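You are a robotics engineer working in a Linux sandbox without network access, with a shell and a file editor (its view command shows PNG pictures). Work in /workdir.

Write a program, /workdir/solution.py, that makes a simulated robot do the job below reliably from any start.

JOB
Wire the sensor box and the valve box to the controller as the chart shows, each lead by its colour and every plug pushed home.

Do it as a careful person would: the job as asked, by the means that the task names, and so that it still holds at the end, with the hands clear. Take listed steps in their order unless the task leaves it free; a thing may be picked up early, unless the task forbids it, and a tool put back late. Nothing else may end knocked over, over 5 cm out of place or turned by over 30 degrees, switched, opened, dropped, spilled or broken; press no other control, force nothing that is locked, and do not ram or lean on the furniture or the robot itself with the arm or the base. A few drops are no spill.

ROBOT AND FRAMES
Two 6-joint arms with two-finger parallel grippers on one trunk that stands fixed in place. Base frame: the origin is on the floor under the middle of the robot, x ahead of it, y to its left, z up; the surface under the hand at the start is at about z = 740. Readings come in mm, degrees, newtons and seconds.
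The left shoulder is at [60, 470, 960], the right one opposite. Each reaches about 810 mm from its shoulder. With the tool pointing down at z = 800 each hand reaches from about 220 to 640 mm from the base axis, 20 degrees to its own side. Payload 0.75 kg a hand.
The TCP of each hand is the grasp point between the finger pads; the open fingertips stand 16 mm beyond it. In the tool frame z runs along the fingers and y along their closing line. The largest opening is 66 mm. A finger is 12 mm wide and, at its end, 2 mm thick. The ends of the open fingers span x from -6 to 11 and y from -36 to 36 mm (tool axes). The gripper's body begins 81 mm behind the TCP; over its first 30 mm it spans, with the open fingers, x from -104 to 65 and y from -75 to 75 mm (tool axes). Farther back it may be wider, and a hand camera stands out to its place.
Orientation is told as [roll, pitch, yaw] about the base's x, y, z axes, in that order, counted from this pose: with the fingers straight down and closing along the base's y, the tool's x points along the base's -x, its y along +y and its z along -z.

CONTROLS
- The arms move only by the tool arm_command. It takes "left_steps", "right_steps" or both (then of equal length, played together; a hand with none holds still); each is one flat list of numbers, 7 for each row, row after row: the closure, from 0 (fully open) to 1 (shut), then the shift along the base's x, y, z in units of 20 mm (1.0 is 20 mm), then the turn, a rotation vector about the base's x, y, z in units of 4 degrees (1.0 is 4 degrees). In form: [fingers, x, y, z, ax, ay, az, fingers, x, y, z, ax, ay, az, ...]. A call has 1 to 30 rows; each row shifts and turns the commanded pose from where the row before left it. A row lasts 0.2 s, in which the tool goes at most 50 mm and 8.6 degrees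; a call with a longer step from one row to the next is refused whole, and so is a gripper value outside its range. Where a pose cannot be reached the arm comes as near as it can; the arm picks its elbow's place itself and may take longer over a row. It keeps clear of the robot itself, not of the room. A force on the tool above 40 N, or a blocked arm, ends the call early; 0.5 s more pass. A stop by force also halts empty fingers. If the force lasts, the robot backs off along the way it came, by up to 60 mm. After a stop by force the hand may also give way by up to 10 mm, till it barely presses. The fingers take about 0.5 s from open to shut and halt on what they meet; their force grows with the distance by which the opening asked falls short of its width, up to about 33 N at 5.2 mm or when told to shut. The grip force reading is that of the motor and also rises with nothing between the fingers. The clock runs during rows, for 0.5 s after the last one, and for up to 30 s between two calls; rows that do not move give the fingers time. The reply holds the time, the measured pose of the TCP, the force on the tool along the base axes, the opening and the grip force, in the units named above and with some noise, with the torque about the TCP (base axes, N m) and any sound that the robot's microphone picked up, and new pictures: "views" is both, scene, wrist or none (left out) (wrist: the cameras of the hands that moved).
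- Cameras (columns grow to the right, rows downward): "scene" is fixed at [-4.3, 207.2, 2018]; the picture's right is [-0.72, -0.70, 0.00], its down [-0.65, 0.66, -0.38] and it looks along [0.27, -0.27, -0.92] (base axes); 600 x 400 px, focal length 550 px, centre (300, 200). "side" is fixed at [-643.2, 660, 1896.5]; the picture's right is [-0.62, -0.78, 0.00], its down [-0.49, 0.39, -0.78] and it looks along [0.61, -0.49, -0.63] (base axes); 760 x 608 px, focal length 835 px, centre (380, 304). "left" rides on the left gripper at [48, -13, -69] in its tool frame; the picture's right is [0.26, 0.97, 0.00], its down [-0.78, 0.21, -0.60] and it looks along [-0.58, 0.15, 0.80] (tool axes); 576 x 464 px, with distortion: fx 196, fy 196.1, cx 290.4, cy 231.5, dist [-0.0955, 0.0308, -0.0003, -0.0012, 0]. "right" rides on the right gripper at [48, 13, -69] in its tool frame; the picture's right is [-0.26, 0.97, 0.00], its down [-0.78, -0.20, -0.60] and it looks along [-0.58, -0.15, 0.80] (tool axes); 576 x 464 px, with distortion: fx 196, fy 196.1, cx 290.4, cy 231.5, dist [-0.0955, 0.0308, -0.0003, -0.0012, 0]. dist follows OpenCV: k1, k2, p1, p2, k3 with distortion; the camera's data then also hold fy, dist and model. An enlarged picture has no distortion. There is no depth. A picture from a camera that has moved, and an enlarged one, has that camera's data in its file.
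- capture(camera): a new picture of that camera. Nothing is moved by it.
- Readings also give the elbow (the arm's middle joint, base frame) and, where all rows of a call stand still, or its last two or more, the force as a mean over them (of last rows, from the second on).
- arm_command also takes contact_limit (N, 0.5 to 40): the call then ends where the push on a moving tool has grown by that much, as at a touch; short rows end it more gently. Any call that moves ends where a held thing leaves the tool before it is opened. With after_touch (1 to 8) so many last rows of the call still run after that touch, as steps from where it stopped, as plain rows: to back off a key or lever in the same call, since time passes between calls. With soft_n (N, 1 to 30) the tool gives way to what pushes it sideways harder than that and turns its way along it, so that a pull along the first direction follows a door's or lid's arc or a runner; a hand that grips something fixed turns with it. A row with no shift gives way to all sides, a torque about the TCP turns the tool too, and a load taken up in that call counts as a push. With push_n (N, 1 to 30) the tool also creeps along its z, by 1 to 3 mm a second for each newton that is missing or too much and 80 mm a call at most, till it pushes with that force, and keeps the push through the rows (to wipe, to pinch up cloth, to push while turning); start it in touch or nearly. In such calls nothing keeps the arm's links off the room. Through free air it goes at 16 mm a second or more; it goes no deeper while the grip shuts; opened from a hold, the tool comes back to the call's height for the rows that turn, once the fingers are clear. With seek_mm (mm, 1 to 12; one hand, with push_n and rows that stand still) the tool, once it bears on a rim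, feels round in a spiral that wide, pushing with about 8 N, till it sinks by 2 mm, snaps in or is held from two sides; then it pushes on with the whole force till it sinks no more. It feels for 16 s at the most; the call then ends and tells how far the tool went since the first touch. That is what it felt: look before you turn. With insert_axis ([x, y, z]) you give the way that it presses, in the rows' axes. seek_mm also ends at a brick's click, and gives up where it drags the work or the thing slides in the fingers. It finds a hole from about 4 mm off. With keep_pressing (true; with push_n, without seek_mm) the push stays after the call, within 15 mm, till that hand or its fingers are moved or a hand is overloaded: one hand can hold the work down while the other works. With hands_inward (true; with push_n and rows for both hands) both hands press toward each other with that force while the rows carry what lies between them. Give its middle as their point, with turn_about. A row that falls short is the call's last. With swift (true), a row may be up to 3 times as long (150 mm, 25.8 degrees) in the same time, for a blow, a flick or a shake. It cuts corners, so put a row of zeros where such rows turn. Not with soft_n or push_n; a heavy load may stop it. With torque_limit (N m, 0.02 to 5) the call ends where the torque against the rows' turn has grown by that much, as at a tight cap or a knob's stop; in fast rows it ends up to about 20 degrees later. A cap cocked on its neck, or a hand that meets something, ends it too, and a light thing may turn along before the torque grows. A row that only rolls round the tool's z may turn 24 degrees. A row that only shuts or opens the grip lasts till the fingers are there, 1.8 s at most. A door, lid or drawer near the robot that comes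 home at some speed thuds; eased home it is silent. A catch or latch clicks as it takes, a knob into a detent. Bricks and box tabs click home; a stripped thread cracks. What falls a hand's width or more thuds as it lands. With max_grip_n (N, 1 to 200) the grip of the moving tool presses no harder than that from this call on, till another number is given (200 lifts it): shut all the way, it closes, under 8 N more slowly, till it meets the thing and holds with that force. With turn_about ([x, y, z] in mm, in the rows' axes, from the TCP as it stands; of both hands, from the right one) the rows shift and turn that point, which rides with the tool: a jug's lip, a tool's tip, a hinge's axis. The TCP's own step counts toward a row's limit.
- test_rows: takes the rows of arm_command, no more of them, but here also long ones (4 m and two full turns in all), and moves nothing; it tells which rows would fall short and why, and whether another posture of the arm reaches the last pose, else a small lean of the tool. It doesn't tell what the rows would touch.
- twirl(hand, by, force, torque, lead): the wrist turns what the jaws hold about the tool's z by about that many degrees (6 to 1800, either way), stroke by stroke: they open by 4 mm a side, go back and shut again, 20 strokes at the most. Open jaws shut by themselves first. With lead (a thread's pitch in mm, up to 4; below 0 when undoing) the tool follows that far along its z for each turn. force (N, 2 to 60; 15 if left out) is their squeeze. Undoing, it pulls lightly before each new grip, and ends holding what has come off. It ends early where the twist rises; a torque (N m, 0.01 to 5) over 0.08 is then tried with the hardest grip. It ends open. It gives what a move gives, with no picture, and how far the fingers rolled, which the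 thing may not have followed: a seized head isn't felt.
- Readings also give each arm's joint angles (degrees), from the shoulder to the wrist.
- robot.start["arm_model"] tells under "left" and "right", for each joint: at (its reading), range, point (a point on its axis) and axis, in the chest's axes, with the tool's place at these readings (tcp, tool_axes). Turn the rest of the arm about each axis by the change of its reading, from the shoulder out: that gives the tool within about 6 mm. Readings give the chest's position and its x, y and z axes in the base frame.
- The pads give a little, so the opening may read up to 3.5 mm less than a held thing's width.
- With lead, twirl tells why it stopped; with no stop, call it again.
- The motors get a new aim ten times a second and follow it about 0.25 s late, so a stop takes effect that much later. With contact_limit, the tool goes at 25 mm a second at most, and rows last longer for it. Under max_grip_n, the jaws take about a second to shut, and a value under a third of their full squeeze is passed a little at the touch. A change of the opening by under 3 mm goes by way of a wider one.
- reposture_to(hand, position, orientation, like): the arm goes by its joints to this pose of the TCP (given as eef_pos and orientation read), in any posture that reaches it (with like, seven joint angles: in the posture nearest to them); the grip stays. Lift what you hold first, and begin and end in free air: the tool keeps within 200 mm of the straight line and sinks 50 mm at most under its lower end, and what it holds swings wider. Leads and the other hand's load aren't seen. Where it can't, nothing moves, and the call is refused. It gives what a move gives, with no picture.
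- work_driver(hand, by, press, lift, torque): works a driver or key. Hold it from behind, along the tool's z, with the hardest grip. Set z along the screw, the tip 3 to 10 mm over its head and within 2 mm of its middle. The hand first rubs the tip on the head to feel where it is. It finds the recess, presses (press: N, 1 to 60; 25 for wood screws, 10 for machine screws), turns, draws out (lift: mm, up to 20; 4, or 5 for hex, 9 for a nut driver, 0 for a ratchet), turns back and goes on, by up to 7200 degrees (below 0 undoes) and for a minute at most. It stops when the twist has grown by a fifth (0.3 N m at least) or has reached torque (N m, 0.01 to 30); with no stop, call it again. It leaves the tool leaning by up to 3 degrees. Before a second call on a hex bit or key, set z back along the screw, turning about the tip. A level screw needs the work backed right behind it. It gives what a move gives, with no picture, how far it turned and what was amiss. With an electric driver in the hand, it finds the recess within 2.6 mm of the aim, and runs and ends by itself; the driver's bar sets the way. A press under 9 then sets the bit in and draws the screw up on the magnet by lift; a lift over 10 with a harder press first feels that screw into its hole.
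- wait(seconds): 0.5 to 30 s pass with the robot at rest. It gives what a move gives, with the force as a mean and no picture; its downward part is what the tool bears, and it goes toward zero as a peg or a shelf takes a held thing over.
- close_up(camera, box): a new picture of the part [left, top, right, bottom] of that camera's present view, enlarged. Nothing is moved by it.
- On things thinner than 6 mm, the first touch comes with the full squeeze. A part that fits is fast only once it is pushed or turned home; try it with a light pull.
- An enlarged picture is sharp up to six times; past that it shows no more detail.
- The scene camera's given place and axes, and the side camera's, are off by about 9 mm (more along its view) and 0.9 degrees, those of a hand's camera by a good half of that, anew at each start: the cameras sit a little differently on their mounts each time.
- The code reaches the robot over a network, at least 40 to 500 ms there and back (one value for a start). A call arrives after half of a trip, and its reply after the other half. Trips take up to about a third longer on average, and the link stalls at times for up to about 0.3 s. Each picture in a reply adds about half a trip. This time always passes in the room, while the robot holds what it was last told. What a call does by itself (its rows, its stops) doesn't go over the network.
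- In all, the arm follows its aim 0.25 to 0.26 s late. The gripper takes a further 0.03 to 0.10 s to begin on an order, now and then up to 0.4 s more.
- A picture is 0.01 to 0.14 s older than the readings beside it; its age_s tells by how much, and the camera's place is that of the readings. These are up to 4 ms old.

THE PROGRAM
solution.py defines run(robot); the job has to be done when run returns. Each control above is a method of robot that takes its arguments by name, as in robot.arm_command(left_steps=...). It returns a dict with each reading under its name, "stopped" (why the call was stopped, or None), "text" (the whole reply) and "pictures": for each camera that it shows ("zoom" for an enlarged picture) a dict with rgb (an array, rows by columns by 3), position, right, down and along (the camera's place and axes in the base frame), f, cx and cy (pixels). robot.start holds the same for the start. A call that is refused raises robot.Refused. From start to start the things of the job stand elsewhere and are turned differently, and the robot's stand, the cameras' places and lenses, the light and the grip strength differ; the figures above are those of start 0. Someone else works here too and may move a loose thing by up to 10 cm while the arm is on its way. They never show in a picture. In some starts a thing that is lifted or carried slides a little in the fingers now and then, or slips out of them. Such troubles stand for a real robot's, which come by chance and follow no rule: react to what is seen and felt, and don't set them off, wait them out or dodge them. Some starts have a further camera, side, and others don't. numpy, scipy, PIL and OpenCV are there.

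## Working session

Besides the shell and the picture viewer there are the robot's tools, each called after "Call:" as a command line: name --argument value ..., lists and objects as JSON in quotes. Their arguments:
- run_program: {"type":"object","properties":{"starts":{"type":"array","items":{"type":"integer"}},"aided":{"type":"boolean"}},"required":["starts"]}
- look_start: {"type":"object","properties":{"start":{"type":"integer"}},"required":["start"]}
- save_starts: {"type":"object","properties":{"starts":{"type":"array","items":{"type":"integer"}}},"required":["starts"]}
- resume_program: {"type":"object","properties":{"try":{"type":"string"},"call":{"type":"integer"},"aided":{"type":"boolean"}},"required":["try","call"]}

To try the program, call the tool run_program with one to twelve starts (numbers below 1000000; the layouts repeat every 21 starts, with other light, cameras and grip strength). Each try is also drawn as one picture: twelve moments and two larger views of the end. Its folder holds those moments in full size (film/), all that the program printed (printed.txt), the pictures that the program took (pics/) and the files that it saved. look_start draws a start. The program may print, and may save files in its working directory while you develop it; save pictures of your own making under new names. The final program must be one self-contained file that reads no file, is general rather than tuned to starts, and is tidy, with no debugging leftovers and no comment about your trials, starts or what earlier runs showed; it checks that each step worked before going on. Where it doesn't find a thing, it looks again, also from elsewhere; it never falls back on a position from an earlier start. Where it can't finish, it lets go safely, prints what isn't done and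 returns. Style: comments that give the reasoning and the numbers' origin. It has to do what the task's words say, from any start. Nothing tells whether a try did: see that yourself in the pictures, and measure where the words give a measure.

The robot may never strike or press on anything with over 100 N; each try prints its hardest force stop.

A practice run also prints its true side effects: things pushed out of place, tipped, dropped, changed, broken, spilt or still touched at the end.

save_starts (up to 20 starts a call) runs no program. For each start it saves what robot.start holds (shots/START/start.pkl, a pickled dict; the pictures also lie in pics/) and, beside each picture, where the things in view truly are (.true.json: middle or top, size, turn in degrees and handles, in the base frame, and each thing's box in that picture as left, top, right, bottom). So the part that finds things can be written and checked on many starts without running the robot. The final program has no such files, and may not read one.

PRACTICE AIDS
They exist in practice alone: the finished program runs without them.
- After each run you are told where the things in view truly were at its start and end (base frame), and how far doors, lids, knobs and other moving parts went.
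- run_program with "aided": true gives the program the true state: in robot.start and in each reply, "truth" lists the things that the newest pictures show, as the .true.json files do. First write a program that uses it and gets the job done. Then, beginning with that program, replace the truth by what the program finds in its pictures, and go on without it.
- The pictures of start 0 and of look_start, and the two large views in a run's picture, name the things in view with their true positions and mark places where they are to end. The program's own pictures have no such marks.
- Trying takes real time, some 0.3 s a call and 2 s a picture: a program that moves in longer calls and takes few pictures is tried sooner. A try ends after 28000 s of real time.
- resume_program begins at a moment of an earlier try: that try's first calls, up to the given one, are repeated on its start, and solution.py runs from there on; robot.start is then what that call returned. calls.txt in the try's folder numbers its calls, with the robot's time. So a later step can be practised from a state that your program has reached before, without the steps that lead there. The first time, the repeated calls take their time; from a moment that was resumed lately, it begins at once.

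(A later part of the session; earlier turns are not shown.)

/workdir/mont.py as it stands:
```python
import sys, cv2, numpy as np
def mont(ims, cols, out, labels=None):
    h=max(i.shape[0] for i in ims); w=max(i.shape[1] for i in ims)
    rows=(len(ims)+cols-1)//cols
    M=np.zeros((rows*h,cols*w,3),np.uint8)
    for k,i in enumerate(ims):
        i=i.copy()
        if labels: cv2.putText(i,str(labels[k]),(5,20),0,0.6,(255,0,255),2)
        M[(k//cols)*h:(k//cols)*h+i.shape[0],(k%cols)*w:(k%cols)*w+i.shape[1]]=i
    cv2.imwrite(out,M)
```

Call:
run_program --starts '[0,1,3,4]' --aided true

```text
start 0: the program ran to its end; ended at 34 s after 34 calls; force stops 0; side effects: none; picture: runs/004_start0/film.png
truly, at the start (base frame, mm): red lab lead middle [243.0, 91.0, 742.0]; red lab plug middle [314.0, 173.0, 746.0], turned -57.0 degrees; red lab plug middle [346.0, 123.0, 746.0], turned -57.0 degrees; yellow lab lead middle [316.0, -41.0, 743.0]; yellow lab plug middle [416.0, 1.0, 746.0], turned -84.0 degrees; yellow lab plug middle [422.0, -59.0, 746.0], turned -82.0 degrees; green lab lead middle [299.0, -137.0, 744.0]; green lab plug middle [401.0, -96.0, 746.0], turned -80.0 degrees; green lab plug middle [405.0, -153.0, 746.0], turned -85.0 degrees; blue lab lead middle [312.0, -319.0, 743.0]; blue lab plug middle [414.0, -284.0, 746.0], turned -88.0 degrees; blue lab plug middle [417.0, -344.0, 746.0], turned -88.0 degrees; wiring chart middle [731.0, -139.0, 873.0], turned -79.0 degrees
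truly, at the end (base frame, mm): red lab lead middle [243.0, 91.0, 742.0]; red lab plug middle [314.0, 173.0, 746.0], turned -57.0 degrees; red lab plug middle [346.0, 123.0, 746.0], turned -57.0 degrees; yellow lab lead middle [316.0, -41.0, 743.0]; yellow lab plug middle [416.0, 1.0, 746.0], turned -84.0 degrees; yellow lab plug middle [422.0, -59.0, 746.0], turned -82.0 degrees; green lab lead middle [299.0, -137.0, 744.0]; green lab plug middle [401.0, -96.0, 746.0], turned -80.0 degrees; green lab plug middle [405.0, -153.0, 746.0], turned -85.0 degrees; blue lab lead middle [312.0, -319.0, 743.0]; blue lab plug middle [414.0, -284.0, 746.0], turned -88.0 degrees; blue lab plug middle [417.0, -344.0, 746.0], turned -88.0 degrees; pressure gauge middle [370.0, 555.0, 765.0], turned -90.0 degrees; clamp bar middle [535.0, 645.0, 744.0], turned -90.0 degrees
GO row left [300, 150, 930] [0, -55, 0] -> 2.6 [301.5, 151.5, 935.1] [-1.1, -55.0, 0.5] [0.8, 0.5, 0.6] 66.2 0.0 None
GO row left [360, 100, 850] [0, -55, 0] -> 4.8 [358.3, 105.6, 852.1] [1.0, -55.1, -1.8] [-0.6, 2.1, 0.2] 66.2 0.0 None
GO row left [400, 60, 820] [0, -40, 0] -> 6.6 [395.9, 66.1, 822.4] [-0.1, -40.5, -0.7] [-1.8, 2.6, 0.6] 66.2 0.1 None
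GO fing left [330, 150, 850] [0, 0, 0] -> 9.0 [328.0, 150.6, 847.2] [0.4, -0.4, 0.0] [2.7, -3.3, -2.1] 66.2 0.0 None
GO fing left [330, 150, 850] [0, 0, 0] -> 10.7 [325.3, 151.1, 847.0] [0.3, 0.3, -0.4] [1.2, -2.1, -1.1] 40.1 0.0 None
GO fing left [330, 150, 850] [0, 0, 0] -> 12.4 [326.3, 150.7, 847.1] [0.2, 0.1, -0.3] [2.4, -2.7, -0.9] 13.3 0.0 None
GO fing left [330, 150, 850] [0, 0, 0] -> 14.2 [325.4, 151.8, 847.0] [0.4, 0.2, -0.2] [2.4, -2.1, -2.2] 0.3 25.7 None
GO  left [300, 330, 950] [0, 0, 0] -> 17.0 [300.3, 330.2, 954.9] [-0.6, -0.1, 0.0] [1.6, -2.2, -0.3] 65.9 0.1 None
GO row right [300, -150, 930] [0, -55, 0] -> 19.6 [301.5, -150.4, 933.0] [0.4, -55.2, 0.2] [-0.2, 0.3, 2.3] 66.0 0.1 None
GO row right [360, -100, 850] [0, -55, 0] -> 21.8 [355.8, -103.5, 850.6] [-2.0, -55.2, 2.4] [-1.8, -1.6, 1.4] 66.0 0.1 None
GO row right [400, -60, 820] [0, -40, 0] -> 23.6 [397.0, -65.3, 820.4] [-0.8, -40.3, 1.2] [-2.1, -4.1, 1.3] 66.0 0.0 None
GO fing right [330, -150, 850] [0, 0, 0] -> 25.9 [327.8, -151.7, 845.1] [-0.8, -0.4, 0.3] [1.9, 2.7, -0.3] 66.0 0.0 None
GO fing right [330, -150, 850] [0, 0, 0] -> 27.7 [326.5, -153.0, 845.2] [-0.6, 0.0, 0.3] [1.9, 3.4, -1.5] 40.0 0.1 None
GO fing right [330, -150, 850] [0, 0, 0] -> 29.5 [326.1, -154.1, 845.2] [-0.9, 0.1, 0.3] [0.3, 0.8, -0.7] 13.0 0.2 None
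GO fing right [330, -150, 850] [0, 0, 0] -> 31.0 [325.3, -154.1, 845.5] [-0.9, 0.3, 0.2] [0.3, 0.7, -2.3] 0.0 25.7 None
GO  right [300, -330, 950] [0, 0, 0] -> 34.0 [301.9, -331.3, 951.6] [0.0, -0.4, 0.0] [2.8, 1.7, -0.3] 66.3 0.0 None

start 1: the program ran to its end; ended at 35 s after 34 calls; force stops 0; side effects: none; picture: runs/004_start1/film.png
truly, at the start (base frame, mm): red lab lead middle [349.0, 183.0, 743.0]; red lab plug middle [428.0, 258.0, 746.0], turned -63.0 degrees; red lab plug middle [456.0, 204.0, 746.0], turned -63.0 degrees; yellow lab lead middle [317.0, 67.0, 743.0]; yellow lab plug middle [402.0, 134.0, 746.0], turned -67.0 degrees; yellow lab plug middle [425.0, 79.0, 746.0], turned -67.0 degrees; green lab lead middle [275.0, -2.0, 744.0]; green lab plug middle [382.0, 12.0, 746.0], turned -99.0 degrees; green lab plug middle [375.0, -49.0, 746.0], turned -97.0 degrees; blue lab lead middle [350.0, -212.0, 743.0]; blue lab plug middle [452.0, -176.0, 746.0], turned -86.0 degrees; blue lab plug middle [455.0, -235.0, 746.0], turned -86.0 degrees
truly, at the end (base frame, mm): red lab lead middle [349.0, 183.0, 743.0]; red lab plug middle [428.0, 258.0, 746.0], turned -63.0 degrees; red lab plug middle [456.0, 204.0, 746.0], turned -63.0 degrees; yellow lab lead middle [317.0, 67.0, 743.0]; yellow lab plug middle [402.0, 134.0, 746.0], turned -67.0 degrees; yellow lab plug middle [425.0, 79.0, 746.0], turned -67.0 degrees; green lab lead middle [275.0, -2.0, 744.0]; green lab plug middle [382.0, 12.0, 746.0], turned -99.0 degrees; green lab plug middle [375.0, -49.0, 746.0], turned -97.0 degrees; blue lab lead middle [350.0, -212.0, 743.0]; blue lab plug middle [452.0, -176.0, 746.0], turned -86.0 degrees; blue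 lab plug middle [455.0, -235.0, 746.0], turned -86.0 degrees; orange t-shirt middle [439.0, -623.0, 764.0], its own corners (two of the hem, then the upper outer ends) [[371.0, -634.0, 741.0], [396.0, -632.0, 742.0], [472.0, -669.0, 741.0], [364.0, -514.0, 741.0]], the middle of its top edge [485.0, -574.0, 742.0], 21% lying open
GO row left [300, 150, 930] [0, -55, 0] -> 2.6 [300.5, 148.9, 935.0] [-0.6, -55.0, -0.1] [0.3, -0.2, 1.6] 65.9 0.1 None
GO row left [360, 100, 850] [0, -55, 0] -> 4.9 [357.6, 107.3, 851.3] [1.4, -55.2, -2.1] [-0.4, 3.3, 1.8] 65.9 0.1 None
GO row left [400, 60, 820] [0, -40, 0] -> 6.8 [395.6, 65.1, 818.1] [0.2, -40.4, -1.0] [-2.3, 3.2, 0.8] 65.9 0.0 None
GO fing left [330, 150, 850] [0, 0, 0] -> 9.4 [327.8, 152.4, 845.1] [0.3, 0.0, 0.1] [2.0, -3.1, -1.5] 65.9 0.0 None
GO fing left [330, 150, 850] [0, 0, 0] -> 11.2 [327.2, 153.2, 845.3] [0.5, 0.1, -0.1] [1.8, -1.4, -0.8] 39.8 0.0 None
GO fing left [330, 150, 850] [0, 0, 0] -> 13.1 [326.8, 152.2, 845.9] [0.2, 0.2, -0.1] [2.2, -4.0, -0.6] 13.0 0.1 None
GO fing left [330, 150, 850] [0, 0, 0] -> 14.9 [326.4, 153.0, 846.1] [0.3, 0.4, 0.0] [1.4, -0.6, -0.3] 0.1 25.9 None
GO  left [300, 330, 950] [0, 0, 0] -> 17.7 [301.5, 326.6, 952.2] [-0.6, -0.1, 0.3] [2.6, -1.8, 0.4] 65.9 0.0 None
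GO row right [300, -150, 930] [0, -55, 0] -> 20.4 [299.5, -149.7, 937.3] [0.9, -54.8, 0.0] [0.5, 0.8, 1.7] 65.9 0.0 None
GO row right [360, -100, 850] [0, -55, 0] -> 22.7 [354.9, -104.5, 851.3] [-1.0, -54.8, 1.9] [-1.2, -2.9, 1.0] 65.9 0.0 None
GO row right [400, -60, 820] [0, -40, 0] -> 24.6 [396.2, -64.8, 820.0] [-0.3, -40.1, 1.4] [-1.6, -4.1, 1.1] 65.9 0.1 None
GO fing right [330, -150, 850] [0, 0, 0] -> 27.1 [329.2, -150.4, 849.1] [-0.3, -0.2, -0.1] [2.5, 3.1, -1.5] 65.9 0.1 None
GO fing right [330, -150, 850] [0, 0, 0] -> 28.9 [327.4, -151.4, 849.2] [-0.3, 0.3, -0.1] [2.0, 3.1, -1.4] 40.0 0.1 None
GO fing right [330, -150, 850] [0, 0, 0] -> 30.7 [327.4, -151.6, 849.3] [-0.3, 0.3, -0.1] [1.7, 1.9, -1.4] 13.0 0.0 None
GO fing right [330, -150, 850] [0, 0, 0] -> 32.5 [327.3, -151.7, 849.3] [-0.3, 0.3, -0.1] [1.6, 3.1, -1.7] 0.0 25.7 None
GO  right [300, -330, 950] [0, 0, 0] -> 35.3 [298.0, -329.5, 953.6] [0.5, 0.1, 0.0] [2.2, 2.1, 0.8] 66.1 0.0 None

start 3: the program ran to its end; ended at 32 s after 34 calls; force stops 0; side effects: none; picture: runs/004_start3/film.png
truly, at the start (base frame, mm): red lab lead middle [325.0, 384.0, 743.0]; red lab plug middle [442.0, 399.0, 746.0], turned -95.0 degrees; red lab plug middle [413.0, 338.0, 746.0], turned -98.0 degrees; yellow lab lead middle [354.0, 262.0, 743.0]; yellow lab plug middle [465.0, 257.0, 746.0], turned -104.0 degrees; yellow lab plug middle [443.0, 213.0, 746.0], turned -105.0 degrees; green lab lead middle [313.0, -47.0, 743.0]; green lab plug middle [386.0, 32.0, 746.0], turned -58.0 degrees; green lab plug middle [418.0, -19.0, 746.0], turned -58.0 degrees; blue lab lead middle [283.0, -159.0, 744.0]; blue lab plug middle [386.0, -124.0, 746.0], turned -86.0 degrees; blue lab plug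 middle [389.0, -183.0, 746.0], turned -89.0 degrees; wiring chart middle [731.0, -25.0, 873.0], turned -89.0 degrees
truly, at the end (base frame, mm): red lab lead middle [325.0, 384.0, 743.0]; red lab plug middle [442.0, 399.0, 746.0], turned -95.0 degrees; red lab plug middle [413.0, 338.0, 746.0], turned -98.0 degrees; yellow lab lead middle [354.0, 262.0, 743.0]; yellow lab plug middle [465.0, 257.0, 746.0], turned -104.0 degrees; yellow lab plug middle [443.0, 213.0, 746.0], turned -105.0 degrees; green lab lead middle [313.0, -47.0, 743.0]; green lab plug middle [386.0, 32.0, 746.0], turned -58.0 degrees; green lab plug middle [418.0, -19.0, 746.0], turned -58.0 degrees; blue lab lead middle [283.0, -159.0, 744.0]; blue lab plug middle [386.0, -124.0, 746.0], turned -86.0 degrees; blue lab plug middle [389.0, -183.0, 746.0], turned -89.0 degrees; orange t-shirt middle [439.0, -573.0, 764.0], its own corners (two of the hem, then the upper outer ends) [[371.0, -584.0, 741.0], [396.0, -582.0, 742.0], [472.0, -619.0, 741.0], [364.0, -464.0, 741.0]], the middle of its top edge [485.0, -524.0, 742.0], 21% lying open; pressure gauge middle [370.0, 705.0, 765.0], turned -90.0 degrees
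GO row left [300, 150, 930] [0, -55, 0] -> 2.6 [300.6, 152.9, 931.1] [0.5, -55.0, -0.6] [0.0, 1.0, 1.5] 66.0 0.1 None
GO row left [360, 100, 850] [0, -55, 0] -> 4.6 [357.9, 105.0, 850.1] [1.5, -55.1, -1.6] [-0.5, 3.2, 1.8] 66.0 0.1 None
GO row left [400, 60, 820] [0, -40, 0] -> 6.3 [396.7, 64.7, 817.5] [1.0, -40.5, -1.1] [-2.3, 3.0, 1.4] 66.0 0.0 None
GO fing left [330, 150, 850] [0, 0, 0] -> 8.5 [329.3, 151.2, 844.2] [1.0, -0.1, -0.2] [1.9, -3.2, -0.8] 66.0 0.0 None
GO fing left [330, 150, 850] [0, 0, 0] -> 10.2 [327.7, 151.8, 844.5] [0.6, 0.1, -0.2] [2.2, -3.7, -1.3] 40.1 0.1 None
GO fing left [330, 150, 850] [0, 0, 0] -> 11.8 [327.6, 152.5, 844.7] [0.8, 0.2, -0.3] [1.6, -1.2, -1.9] 13.1 0.1 None
GO fing left [330, 150, 850] [0, 0, 0] -> 13.4 [327.5, 152.3, 844.9] [0.8, 0.2, -0.2] [1.3, -3.0, -1.4] 0.0 24.2 None
GO  left [300, 330, 950] [0, 0, 0] -> 16.0 [301.0, 328.8, 951.9] [0.2, -0.5, -0.2] [2.4, -2.2, -0.1] 65.9 0.0 None
GO row right [300, -150, 930] [0, -55, 0] -> 18.8 [300.9, -150.1, 938.3] [0.8, -55.2, -0.1] [0.1, 0.9, 1.5] 66.2 0.0 None
GO row right [360, -100, 850] [0, -55, 0] -> 20.8 [356.3, -105.6, 853.5] [-1.3, -54.9, 2.1] [-1.3, -3.1, 1.5] 66.2 0.1 None
GO row right [400, -60, 820] [0, -40, 0] -> 22.3 [395.8, -64.9, 822.6] [-0.1, -40.5, 1.1] [-1.8, -2.5, 1.9] 66.2 0.1 None
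GO fing right [330, -150, 850] [0, 0, 0] -> 24.6 [327.9, -151.9, 848.8] [-0.1, -0.2, 0.0] [3.1, 2.7, -1.7] 66.2 0.1 None
GO fing right [330, -150, 850] [0, 0, 0] -> 26.2 [327.2, -152.2, 849.0] [-0.2, 0.2, -0.1] [0.9, 0.5, -0.5] 39.9 0.1 None
GO fing right [330, -150, 850] [0, 0, 0] -> 27.8 [327.6, -151.9, 849.0] [-0.1, 0.1, -0.1] [1.7, 3.3, -0.4] 13.1 0.0 None
GO fing right [330, -150, 850] [0, 0, 0] -> 29.4 [327.3, -152.4, 849.2] [-0.2, 0.2, -0.1] [1.2, 1.9, -1.0] 0.0 24.0 None
GO  right [300, -330, 950] [0, 0, 0] -> 32.1 [301.1, -328.9, 956.7] [0.6, -0.4, 0.0] [2.2, 0.8, -0.1] 66.0 0.1 None

start 4: the program ran to its end; ended at 41 s after 34 calls; force stops 0; side effects: none; picture: runs/004_start4/film.png
truly, at the start (base frame, mm): red lab lead middle [346.0, 245.0, 743.0]; red lab plug middle [431.0, 312.0, 746.0], turned -68.0 degrees; red lab plug middle [454.0, 256.0, 746.0], turned -68.0 degrees; yellow lab lead middle [320.0, 83.0, 744.0]; yellow lab plug middle [413.0, 142.0, 746.0], turned -74.0 degrees; yellow lab plug middle [427.0, 83.0, 746.0], turned -74.0 degrees; green lab lead middle [304.0, 7.0, 744.0]; green lab plug middle [409.0, -20.0, 746.0], turned -119.0 degrees; green lab plug middle [379.0, -71.0, 746.0], turned -121.0 degrees; blue lab lead middle [333.0, -124.0, 743.0]; blue lab plug middle [441.0, -128.0, 746.0], turned -109.0 degrees; blue lab plug middle [422.0, -185.0, 746.0], turned -109.0 degrees
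truly, at the end (base frame, mm): red lab lead middle [346.0, 245.0, 743.0]; red lab plug middle [431.0, 312.0, 746.0], turned -68.0 degrees; red lab plug middle [454.0, 256.0, 746.0], turned -68.0 degrees; yellow lab lead middle [320.0, 83.0, 744.0]; yellow lab plug middle [413.0, 142.0, 746.0], turned -74.0 degrees; yellow lab plug middle [427.0, 83.0, 746.0], turned -74.0 degrees; green lab lead middle [304.0, 7.0, 744.0]; green lab plug middle [409.0, -20.0, 746.0], turned -119.0 degrees; green lab plug middle [379.0, -71.0, 746.0], turned -121.0 degrees; blue lab lead middle [333.0, -124.0, 743.0]; blue lab plug middle [441.0, -128.0, 746.0], turned -109.0 degrees; blue lab plug middle [422.0, -185.0, 746.0], turned -109.0 degrees; pressure gauge middle [370.0, 655.0, 765.0], turned -90.0 degrees; orange t-shirt middle [439.0, -623.0, 764.0], its own corners (two of the hem, then the upper outer ends) [[371.0, -634.0, 741.0], [396.0, -632.0, 742.0], [472.0, -669.0, 741.0], [364.0, -514.0, 741.0]], the middle of its top edge [485.0, -574.0, 742.0], 21% lying open
GO row left [300, 150, 930] [0, -55, 0] -> 2.7 [299.4, 151.8, 934.4] [-0.4, -54.9, 0.0] [0.3, -1.1, 1.9] 66.0 0.1 None
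GO row left [360, 100, 850] [0, -55, 0] -> 5.5 [355.8, 105.7, 850.0] [1.5, -55.1, -1.9] [-1.2, 3.3, 0.7] 66.0 0.1 None
GO row left [400, 60, 820] [0, -40, 0] -> 7.8 [395.5, 65.1, 819.3] [0.2, -40.5, -1.0] [-2.4, 3.1, 0.3] 66.0 0.1 None
GO fing left [330, 150, 850] [0, 0, 0] -> 10.6 [327.8, 152.5, 844.9] [0.3, 0.0, 0.2] [3.5, -2.9, -1.0] 66.0 0.0 None
GO fing left [330, 150, 850] [0, 0, 0] -> 12.8 [326.6, 152.9, 845.1] [0.4, 0.3, 0.1] [1.6, -1.4, -1.9] 40.1 0.1 None
GO fing left [330, 150, 850] [0, 0, 0] -> 14.9 [326.3, 153.4, 845.3] [0.5, 0.4, 0.1] [0.8, -0.7, -1.0] 13.3 0.1 None
GO fing left [330, 150, 850] [0, 0, 0] -> 17.1 [326.9, 152.7, 845.4] [0.3, 0.2, 0.1] [2.5, -2.8, -0.3] 0.0 25.6 None
GO  left [300, 330, 950] [0, 0, 0] -> 20.2 [300.0, 329.8, 952.0] [-0.3, -0.1, 0.1] [2.6, -1.9, 0.2] 65.9 0.1 None
GO row right [300, -150, 930] [0, -55, 0] -> 23.0 [300.4, -150.9, 938.4] [1.1, -54.9, -0.2] [0.3, 0.2, 1.4] 66.1 0.0 None
GO row right [360, -100, 850] [0, -55, 0] -> 25.8 [355.9, -106.2, 854.0] [-0.8, -55.1, 1.8] [-0.8, -2.9, 0.7] 66.1 0.1 None
GO row right [400, -60, 820] [0, -40, 0] -> 28.2 [396.5, -65.6, 822.9] [-0.1, -40.3, 0.8] [-1.3, -2.8, 1.4] 66.1 0.1 None
GO fing right [330, -150, 850] [0, 0, 0] -> 31.0 [327.5, -151.5, 848.6] [-0.1, 0.0, 0.0] [2.2, 3.9, -1.4] 66.1 0.1 None
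GO fing right [330, -150, 850] [0, 0, 0] -> 33.2 [327.3, -152.3, 848.6] [-0.1, 0.1, 0.2] [2.1, 2.8, -1.3] 39.9 0.0 None
GO fing right [330, -150, 850] [0, 0, 0] -> 35.3 [326.9, -152.1, 848.7] [0.0, 0.2, 0.1] [3.0, 3.4, 0.1] 13.0 0.2 None
GO fing right [330, -150, 850] [0, 0, 0] -> 37.3 [327.1, -152.8, 848.8] [-0.2, 0.1, 0.2] [2.3, 2.2, -1.3] 0.1 25.6 None
GO  right [300, -330, 950] [0, 0, 0] -> 40.4 [300.2, -329.4, 954.4] [0.7, -0.1, -0.1] [2.3, 1.3, 0.1] 66.0 0.0 None
```

```bash
cd /workdir; cat > lg.py <<'E'
import pickle, numpy as np, cv2
from mont import mont
def load(run): return pickle.load(open(f'runs/{run}/log.pkl','rb'))
def pics(log):
    out=[]
    for i,e in enumerate(log):
        for k,p in (e['r'].get('pictures') or {}).items():
            out.append((i,e['tag'],e.get('h'),k,p))
    return out
def bgr(p): return np.ascontiguousarray(p['rgb'][...,::-1])
E
python3 -c "
from lg import *
ims=[];lab=[]
for run in ['004_start0','004_start1','004_start4']:
    P=[x for x in pics(load(run)) if x[1]=='row' and x[2]=='left']
    for k in (0,3,7):
        ims.append(cv2.flip(bgr(P[k][4]),-1)); lab.append(run[4:]+' %d'%P[k][0])
mont(ims,3,'v/a.png',lab)
"
```

```text
(no output)
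```

View /workdir/v/a.png

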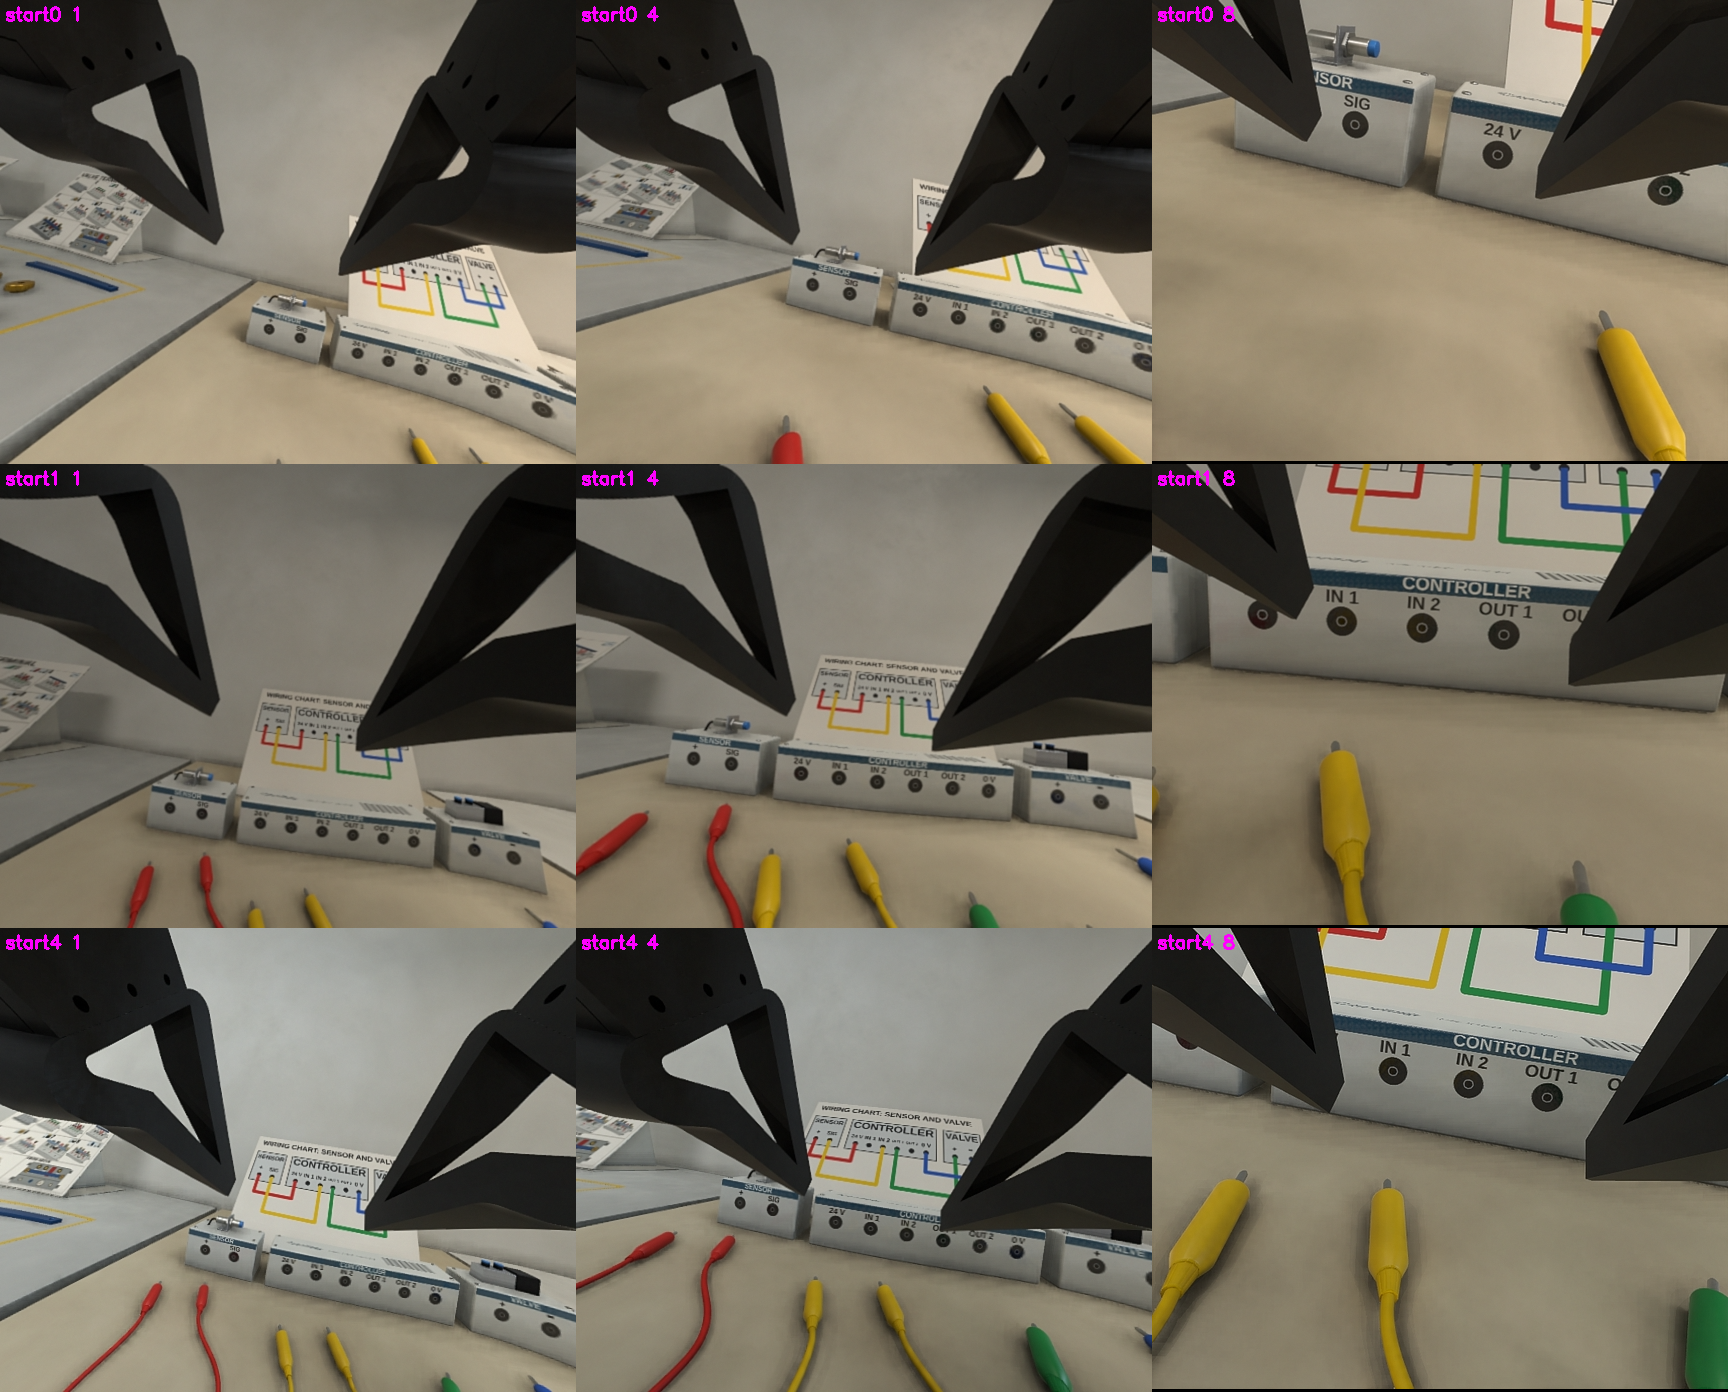

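```bash
cd /workdir; python3 -c "
from lg import *
ims=[];lab=[]
for run,h in [('004_start0','left'),('004_start1','left'),('004_start3','right')]:
    P=[x for x in pics(load(run)) if x[1]=='fing' and x[2]==h]
    for k in (1,5,4):
        im=bgr(P[k][4]); im=(255*(im/255.)**0.55).astype(np.uint8)
        ims.append(cv2.flip(im,-1)); lab.append(run[4:]+' %d'%P[k][0])
mont(ims,3,'v/a.png',lab)
"
```

```text
(no output)
```

View /workdir/v/a.png

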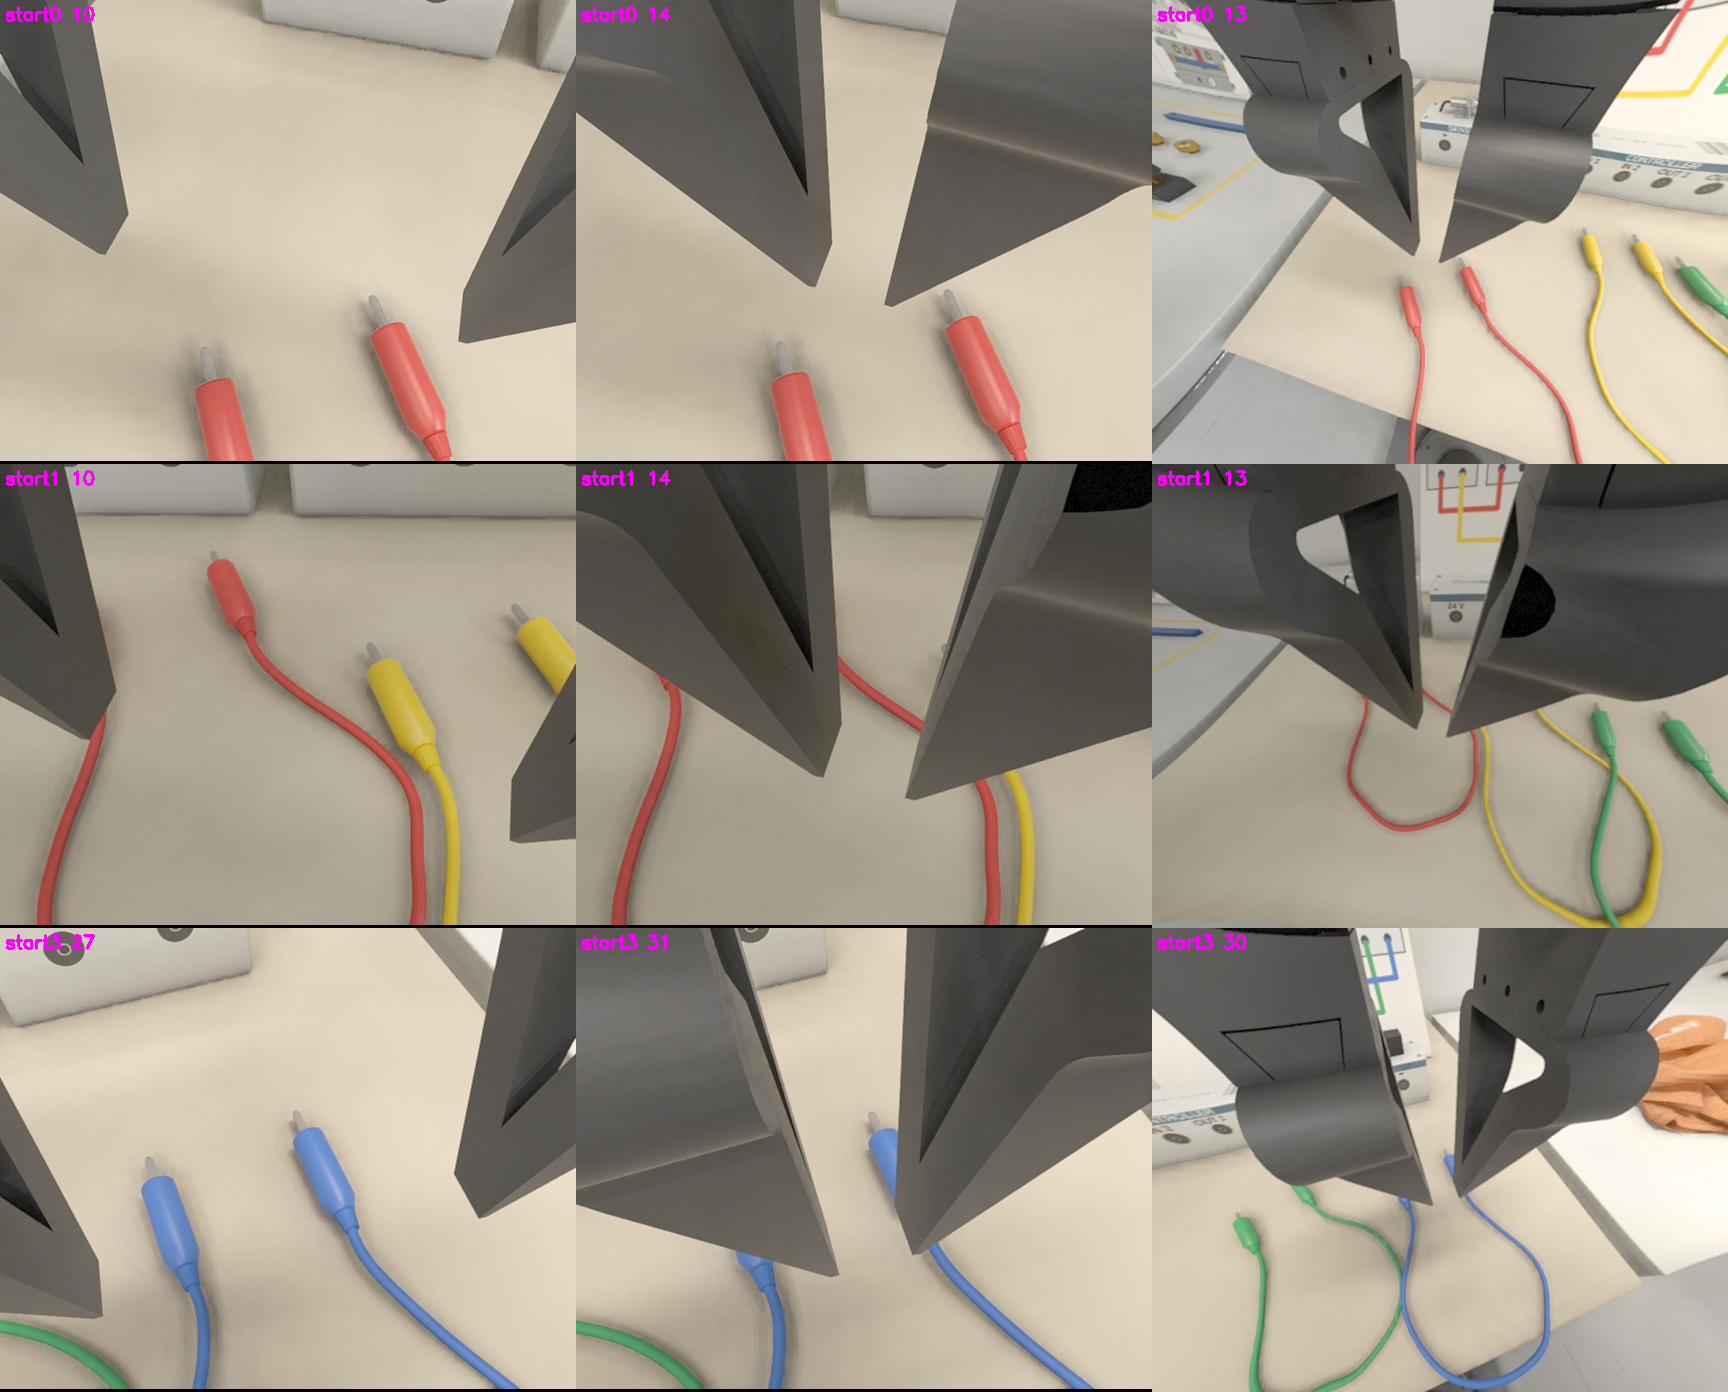

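```bash
cd /workdir; cat > vis0.py <<'E'
import numpy as np, cv2
from scipy.optimize import least_squares
from scipy.spatial.transform import Rotation as Rot
from scipy.ndimage import map_coordinates
class Pic:
    def __init__(s,p,off=0.5):
        s.rgb=p['rgb']; s.p=np.array(p['position'],float)
        U,_,Vt=np.linalg.svd(np.array([p['right'],p['down'],p['along']]).T); s.R=U@Vt
        s.K=np.array([[p['f'],0,p['cx']-off],[0,p.get('fy',p['f']),p['cy']-off],[0,0,1.]])
        s.dist=np.array(p.get('dist',np.zeros(5)),float)
    def project(s,P):
        P=np.asarray(P,float); x=P[...,0]/P[...,2]; y=P[...,1]/P[...,2]
        k1,k2,p1,p2,k3=s.dist; r=x*x+y*y; g=1+r*(k1+r*(k2+r*k3))
        u=x*g+2*p1*x*y+p2*(r+2*x*x); v=y*g+p1*(r+2*y*y)+2*p2*x*y
        return np.stack([s.K[0,0]*u+s.K[0,2],s.K[1,1]*v+s.K[1,2]],-1)
    def rays(s,uv):
        uv=np.asarray(uv,float); n=cv2.undistortPointsIter(uv.reshape(-1,1,2),s.K,s.dist,None,None,(3,30,1e-9)).reshape(-1,2)
        d=np.c_[n,np.ones(len(n))]; return (d/np.linalg.norm(d,axis=1,keepdims=True)).reshape(uv.shape[:-1]+(3,))
def sockets(pic):
    g=cv2.GaussianBlur(pic.rgb.astype(np.float32).mean(2),(0,0),0.6)
    k=int(pic.K[0,0]*0.16)|1
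    bg=cv2.morphologyEx(g,cv2.MORPH_CLOSE,np.ones((k,k),np.uint8))
    m=(g<0.66*bg).astype(np.uint8)
    cs,_=cv2.findContours(m,cv2.RETR_EXTERNAL,cv2.CHAIN_APPROX_NONE)
    out=[]
    for c in cs:
        if len(c)<18 or len(c)>400: continue
        (x,y),(a,b),t=cv2.fitEllipse(c); A=cv2.contourArea(c)
        if min(a,b)<6 or max(a,b)/min(a,b)>2 or abs(A/(np.pi*a*b/4)-1)>0.06: continue
        th=np.linspace(0,2*np.pi,48,endpoint=False); ct,st=np.cos(np.radians(t)),np.sin(np.radians(t))
        e=np.c_[(a/2+.5)*np.cos(th),(b/2+.5)*np.sin(th)]@np.array([[ct,st],[-st,ct]])
        rr=np.linspace(0.7,1.3,31)
        pts=np.array([x,y])+e[:,None]*rr[None,:,None]
        v=map_coordinates(g,[pts[...,1],pts[...,0]],order=1,mode='nearest')
        lo=np.median(v[:,0]);hi=np.median(v[:,-1]);mid=(lo+hi)/2
        E=[]
        for i in range(48):
            j=np.where((v[i,:-1]<mid)&(v[i,1:]>=mid))[0]
            if len(j)==1:
                j=j[0]; f=(mid-v[i,j])/(v[i,j+1]-v[i,j]); E.append(pts[i,j]*(1-f)+pts[i,j+1]*f)
        if len(E)>40: out.append(np.array(E))
    return out
E
python3 -c "
from lg import *; from vis0 import *
np.set_printoptions(precision=1,suppress=True,linewidth=200)
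for run in ['004_start1']:
  for x in pics(load(run)):
    if x[1]!='row' or x[3]!='zoom': continue
    pic=Pic(x[4]); S=sockets(pic); o=[]
    for E in S:
        d=pic.rays(E); c=d.mean(0); c/=np.linalg.norm(c)
        w=pic.R@c; hz=np.cross(w,[0,0,1.]);hz/=np.linalg.norm(hz); vt=np.cross(hz,w)
        q=np.c_[(d@pic.R.T)@hz,(d@pic.R.T)@vt]
        (_,_),(a,b),t=cv2.fitEllipse((q*1000).astype(np.float32))
        rng=16/max(a,b)*1000
        o.append(pic.p+w*rng)
    o=np.array(sorted(o,key=lambda p:-p[1])); print(x[0],x[2]); print(o.T); print('  d',np.linalg.norm(np.diff(o,axis=0),axis=1))
"
```

```text
2 left
[[ 664.5  478.9  937.8  483.9  667.8  489.1  494.3  944.2  809.4  499.7  507.   513.6]
 [ 142.9  129.5  113.7   87.5   80.7   45.5    3.3  -15.8  -36.7  -39.  -118.7 -166.4]
 [ 914.3  765.7  838.   769.6  920.4  773.4  777.2  850.9  608.3  780.9  789.9  793.7]]
  d [238.1 464.8 459.7 237.9 234.1  42.6 456.3 278.3 354.6  80.6  48.2]
3 left
[[459.5 467.5 860.8 473.8]
 [300.2 254.5 233.4 171.5]
 [749.1 751.7 896.1 761.8]]
  d [ 46.5 419.4 414.3]
5 left
[[ 677.   921.6  490.7  681.1  495.6  776.   926.4  501.7  506.4  788.9  516.5  523.7  816.1]
 [ 142.7  142.4   91.1   80.5   49.2   17.    12.8    7.   -34.7  -78.7 -115.8 -163.6 -194.3]
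 [ 901.6  875.2  766.6  907.6  770.8  695.6  887.9  774.5  778.8  704.5  786.8  791.   711.7]]
  d [246.  447.3 237.2 232.6 292.  244.1 439.5  42.2 295.4 287.   48.6 304.5]
6 left
[[462.8 470.2 849.1 479.9 485.1]
 [302.9 257.4 252.1 175.2 133.1]
 [746.2 750.1 914.8 758.4 762.4]]
  d [ 46.2 413.3 408.4  42.6]
8 left
[[ 997.5  484.7  490.3 1025.6  730.1  495.5  740.9]
 [ 180.5  123.9   81.9   78.7   50.7   40.   -45.5]
 [ 658.6  765.8  770.   665.3  716.2  774.4  726.6]]
  d [526.9  42.6 545.4 301.2 241.9 264.2]
19 right
[[ 490.3]
 [-178.1]
 [ 787.3]]
  d []
20 right
[[ 812.4  805.1  471.8  473.2  896.1  476.1  478.4  794.1  480.6  482.3  484.8]
 [ 279.7  177.6  162.4  119.2   98.9   77.4   35.2   15.9   -7.1  -49.5 -131.3]
 [ 637.4  641.   796.3  795.7  595.1  794.2  793.  1002.5  792.   791.1  790. ]]
  d [102.4 368.1  43.3 468.4 465.2  42.3 379.3 378.2  42.5  81.8]
22 right
[[ 489.1  492.4]
 [-133.3 -180.3]
 [ 778.1  776.7]]
  d [47.1]
23 right
[[1036.8  753.7  759.2  474.5  477.4  887.1  479.6  781.8  662.2  482.4  484.5]
 [ 430.2  222.   123.9  116.9   75.1   32.9   32.6   15.9   10.3   -9.4  -51.6]
 [ 678.9  719.6  717.2  784.4  783.2  919.   782.2  710.   933.   781.   780.1]]
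  d [353.8  98.3 292.6  42.  433.7 429.9 311.2 253.1 236.2  42.3]
25 right
[[ 490.7  740.3  491.3  494.1]
 [ -14.5  -49.5  -55.6 -137. ]
 [ 783.2  727.7  782.3  780.8]]
  d [258.1 255.   81.5]
```

```bash
cd /workdir; cat > t1.py <<'E'
from lg import *; from vis0 import *
np.set_printoptions(precision=2,suppress=True,linewidth=200)
def cand(pic):
    o=[]
    for E in sockets(pic):
        d=pic.rays(E); c=d.mean(0); c/=np.linalg.norm(c)
        w=pic.R@c; hz=np.cross(w,[0,0,1.]);hz/=np.linalg.norm(hz); vt=np.cross(hz,w)
        q=np.c_[(d@pic.R.T)@hz,(d@pic.R.T)@vt]
        (_,_),(a,b),t=cv2.fitEllipse((q*1000).astype(np.float32))
        P=pic.p+w*17/max(a,b)*1000
        if 440<P[0]<620 and 720<P[2]<830: o.append((P,d))
    return sorted(o,key=lambda p:-p[0][1])
def fit(pic,C,ys):
    def res(x):
        R=pic.R.T@Rot.from_rotvec(x[:3]).as_matrix(); t=pic.R.T@(x[3:6]-pic.p); out=[]
        for (P,d),y in zip(C,ys):
            o=-R.T@t; D=d@R; p=o+D*(-o[0]/D[:,:1])
            out.append(np.hypot(p[:,1]-y,p[:,2])-x[6])
        return np.concatenate(out)
    s=least_squares(res,np.r_[0,0,0,C[0][0],8.5],loss='soft_l1',f_scale=.2)
    return s.x,np.std(res(s.x))
ims=[]
for run,ii,sl in [('004_start1',8,slice(0,3)),('004_start1',5,slice(0,4)),('004_start1',23,slice(0,5)),('004_start1',20,slice(0,6)),('004_start1',2,slice(0,5)),('004_start4',8,slice(0,3))]:
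    x=[x for x in pics(load(run)) if x[0]==ii][0]
    pic=Pic(x[4]); C=cand(pic)[sl]
    ys=[-45*round(np.linalg.norm(c[0]-C[0][0])/45) for c in C]
    X,e=fit(pic,C,ys); print(run,ii,ys,np.degrees(X[:3]),X[3:],e)
    R=Rot.from_rotvec(X[:3]).as_matrix()
    yy,zz=np.meshgrid(np.arange(100,-260,-.2),np.arange(35,-45,-.2))
    P=(np.stack([0*yy,yy,zz],-1)@R.T+X[3:6]-pic.p)@pic.R
    uv=pic.project(P).astype(np.float32)
    im=cv2.remap(bgr(x[4]),uv[...,0],uv[...,1],cv2.INTER_CUBIC)
    for z in range(30,-45,-10): cv2.line(im,(0,int((35-z)*5)),(300,int((35-z)*5)),(0,0,255),1); cv2.putText(im,str(z),(0,int((35-z)*5)),0,.5,(0,0,255))
    for y in range(100,-260,-10): cv2.line(im,(int((100-y)*5),330),(int((100-y)*5),400 if y%50 else 300),(0,0,255),1)
    ims.append(im)
mont(ims[:3],1,'v/a.png')
E
python3 t1.py
```

```text
004_start1 8 [0, -45, -90] [-5.87  2.43  7.44] [494.39 128.01 761.45   8.48] 0.03527884214626731
004_start1 5 [0, -45, -90, -135] [-5.73  3.42  7.06] [503.19  90.84 761.57   8.47] 0.03629551699377698
004_start1 23 [0, -45, -90, -135, -180] [ 1.51 -0.64  3.47] [487.84 130.73 779.85   8.54] 0.042147112677281495
004_start1 20 [0, -45, -90, -135, -180, -225] [ 1.68 -1.41  3.25] [487.62 181.03 787.48   8.54] 0.0453185820818535
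004_start1 2 [0, -45, -90, -135, -180] [-5.6   3.44  6.48] [494.77 129.02 755.29   8.48] 0.036140398235433295
004_start4 8 [0, -45, -90] [-1.93  0.15  2.69] [511.43 105.03 770.49   8.55] 0.038002629367746364
```

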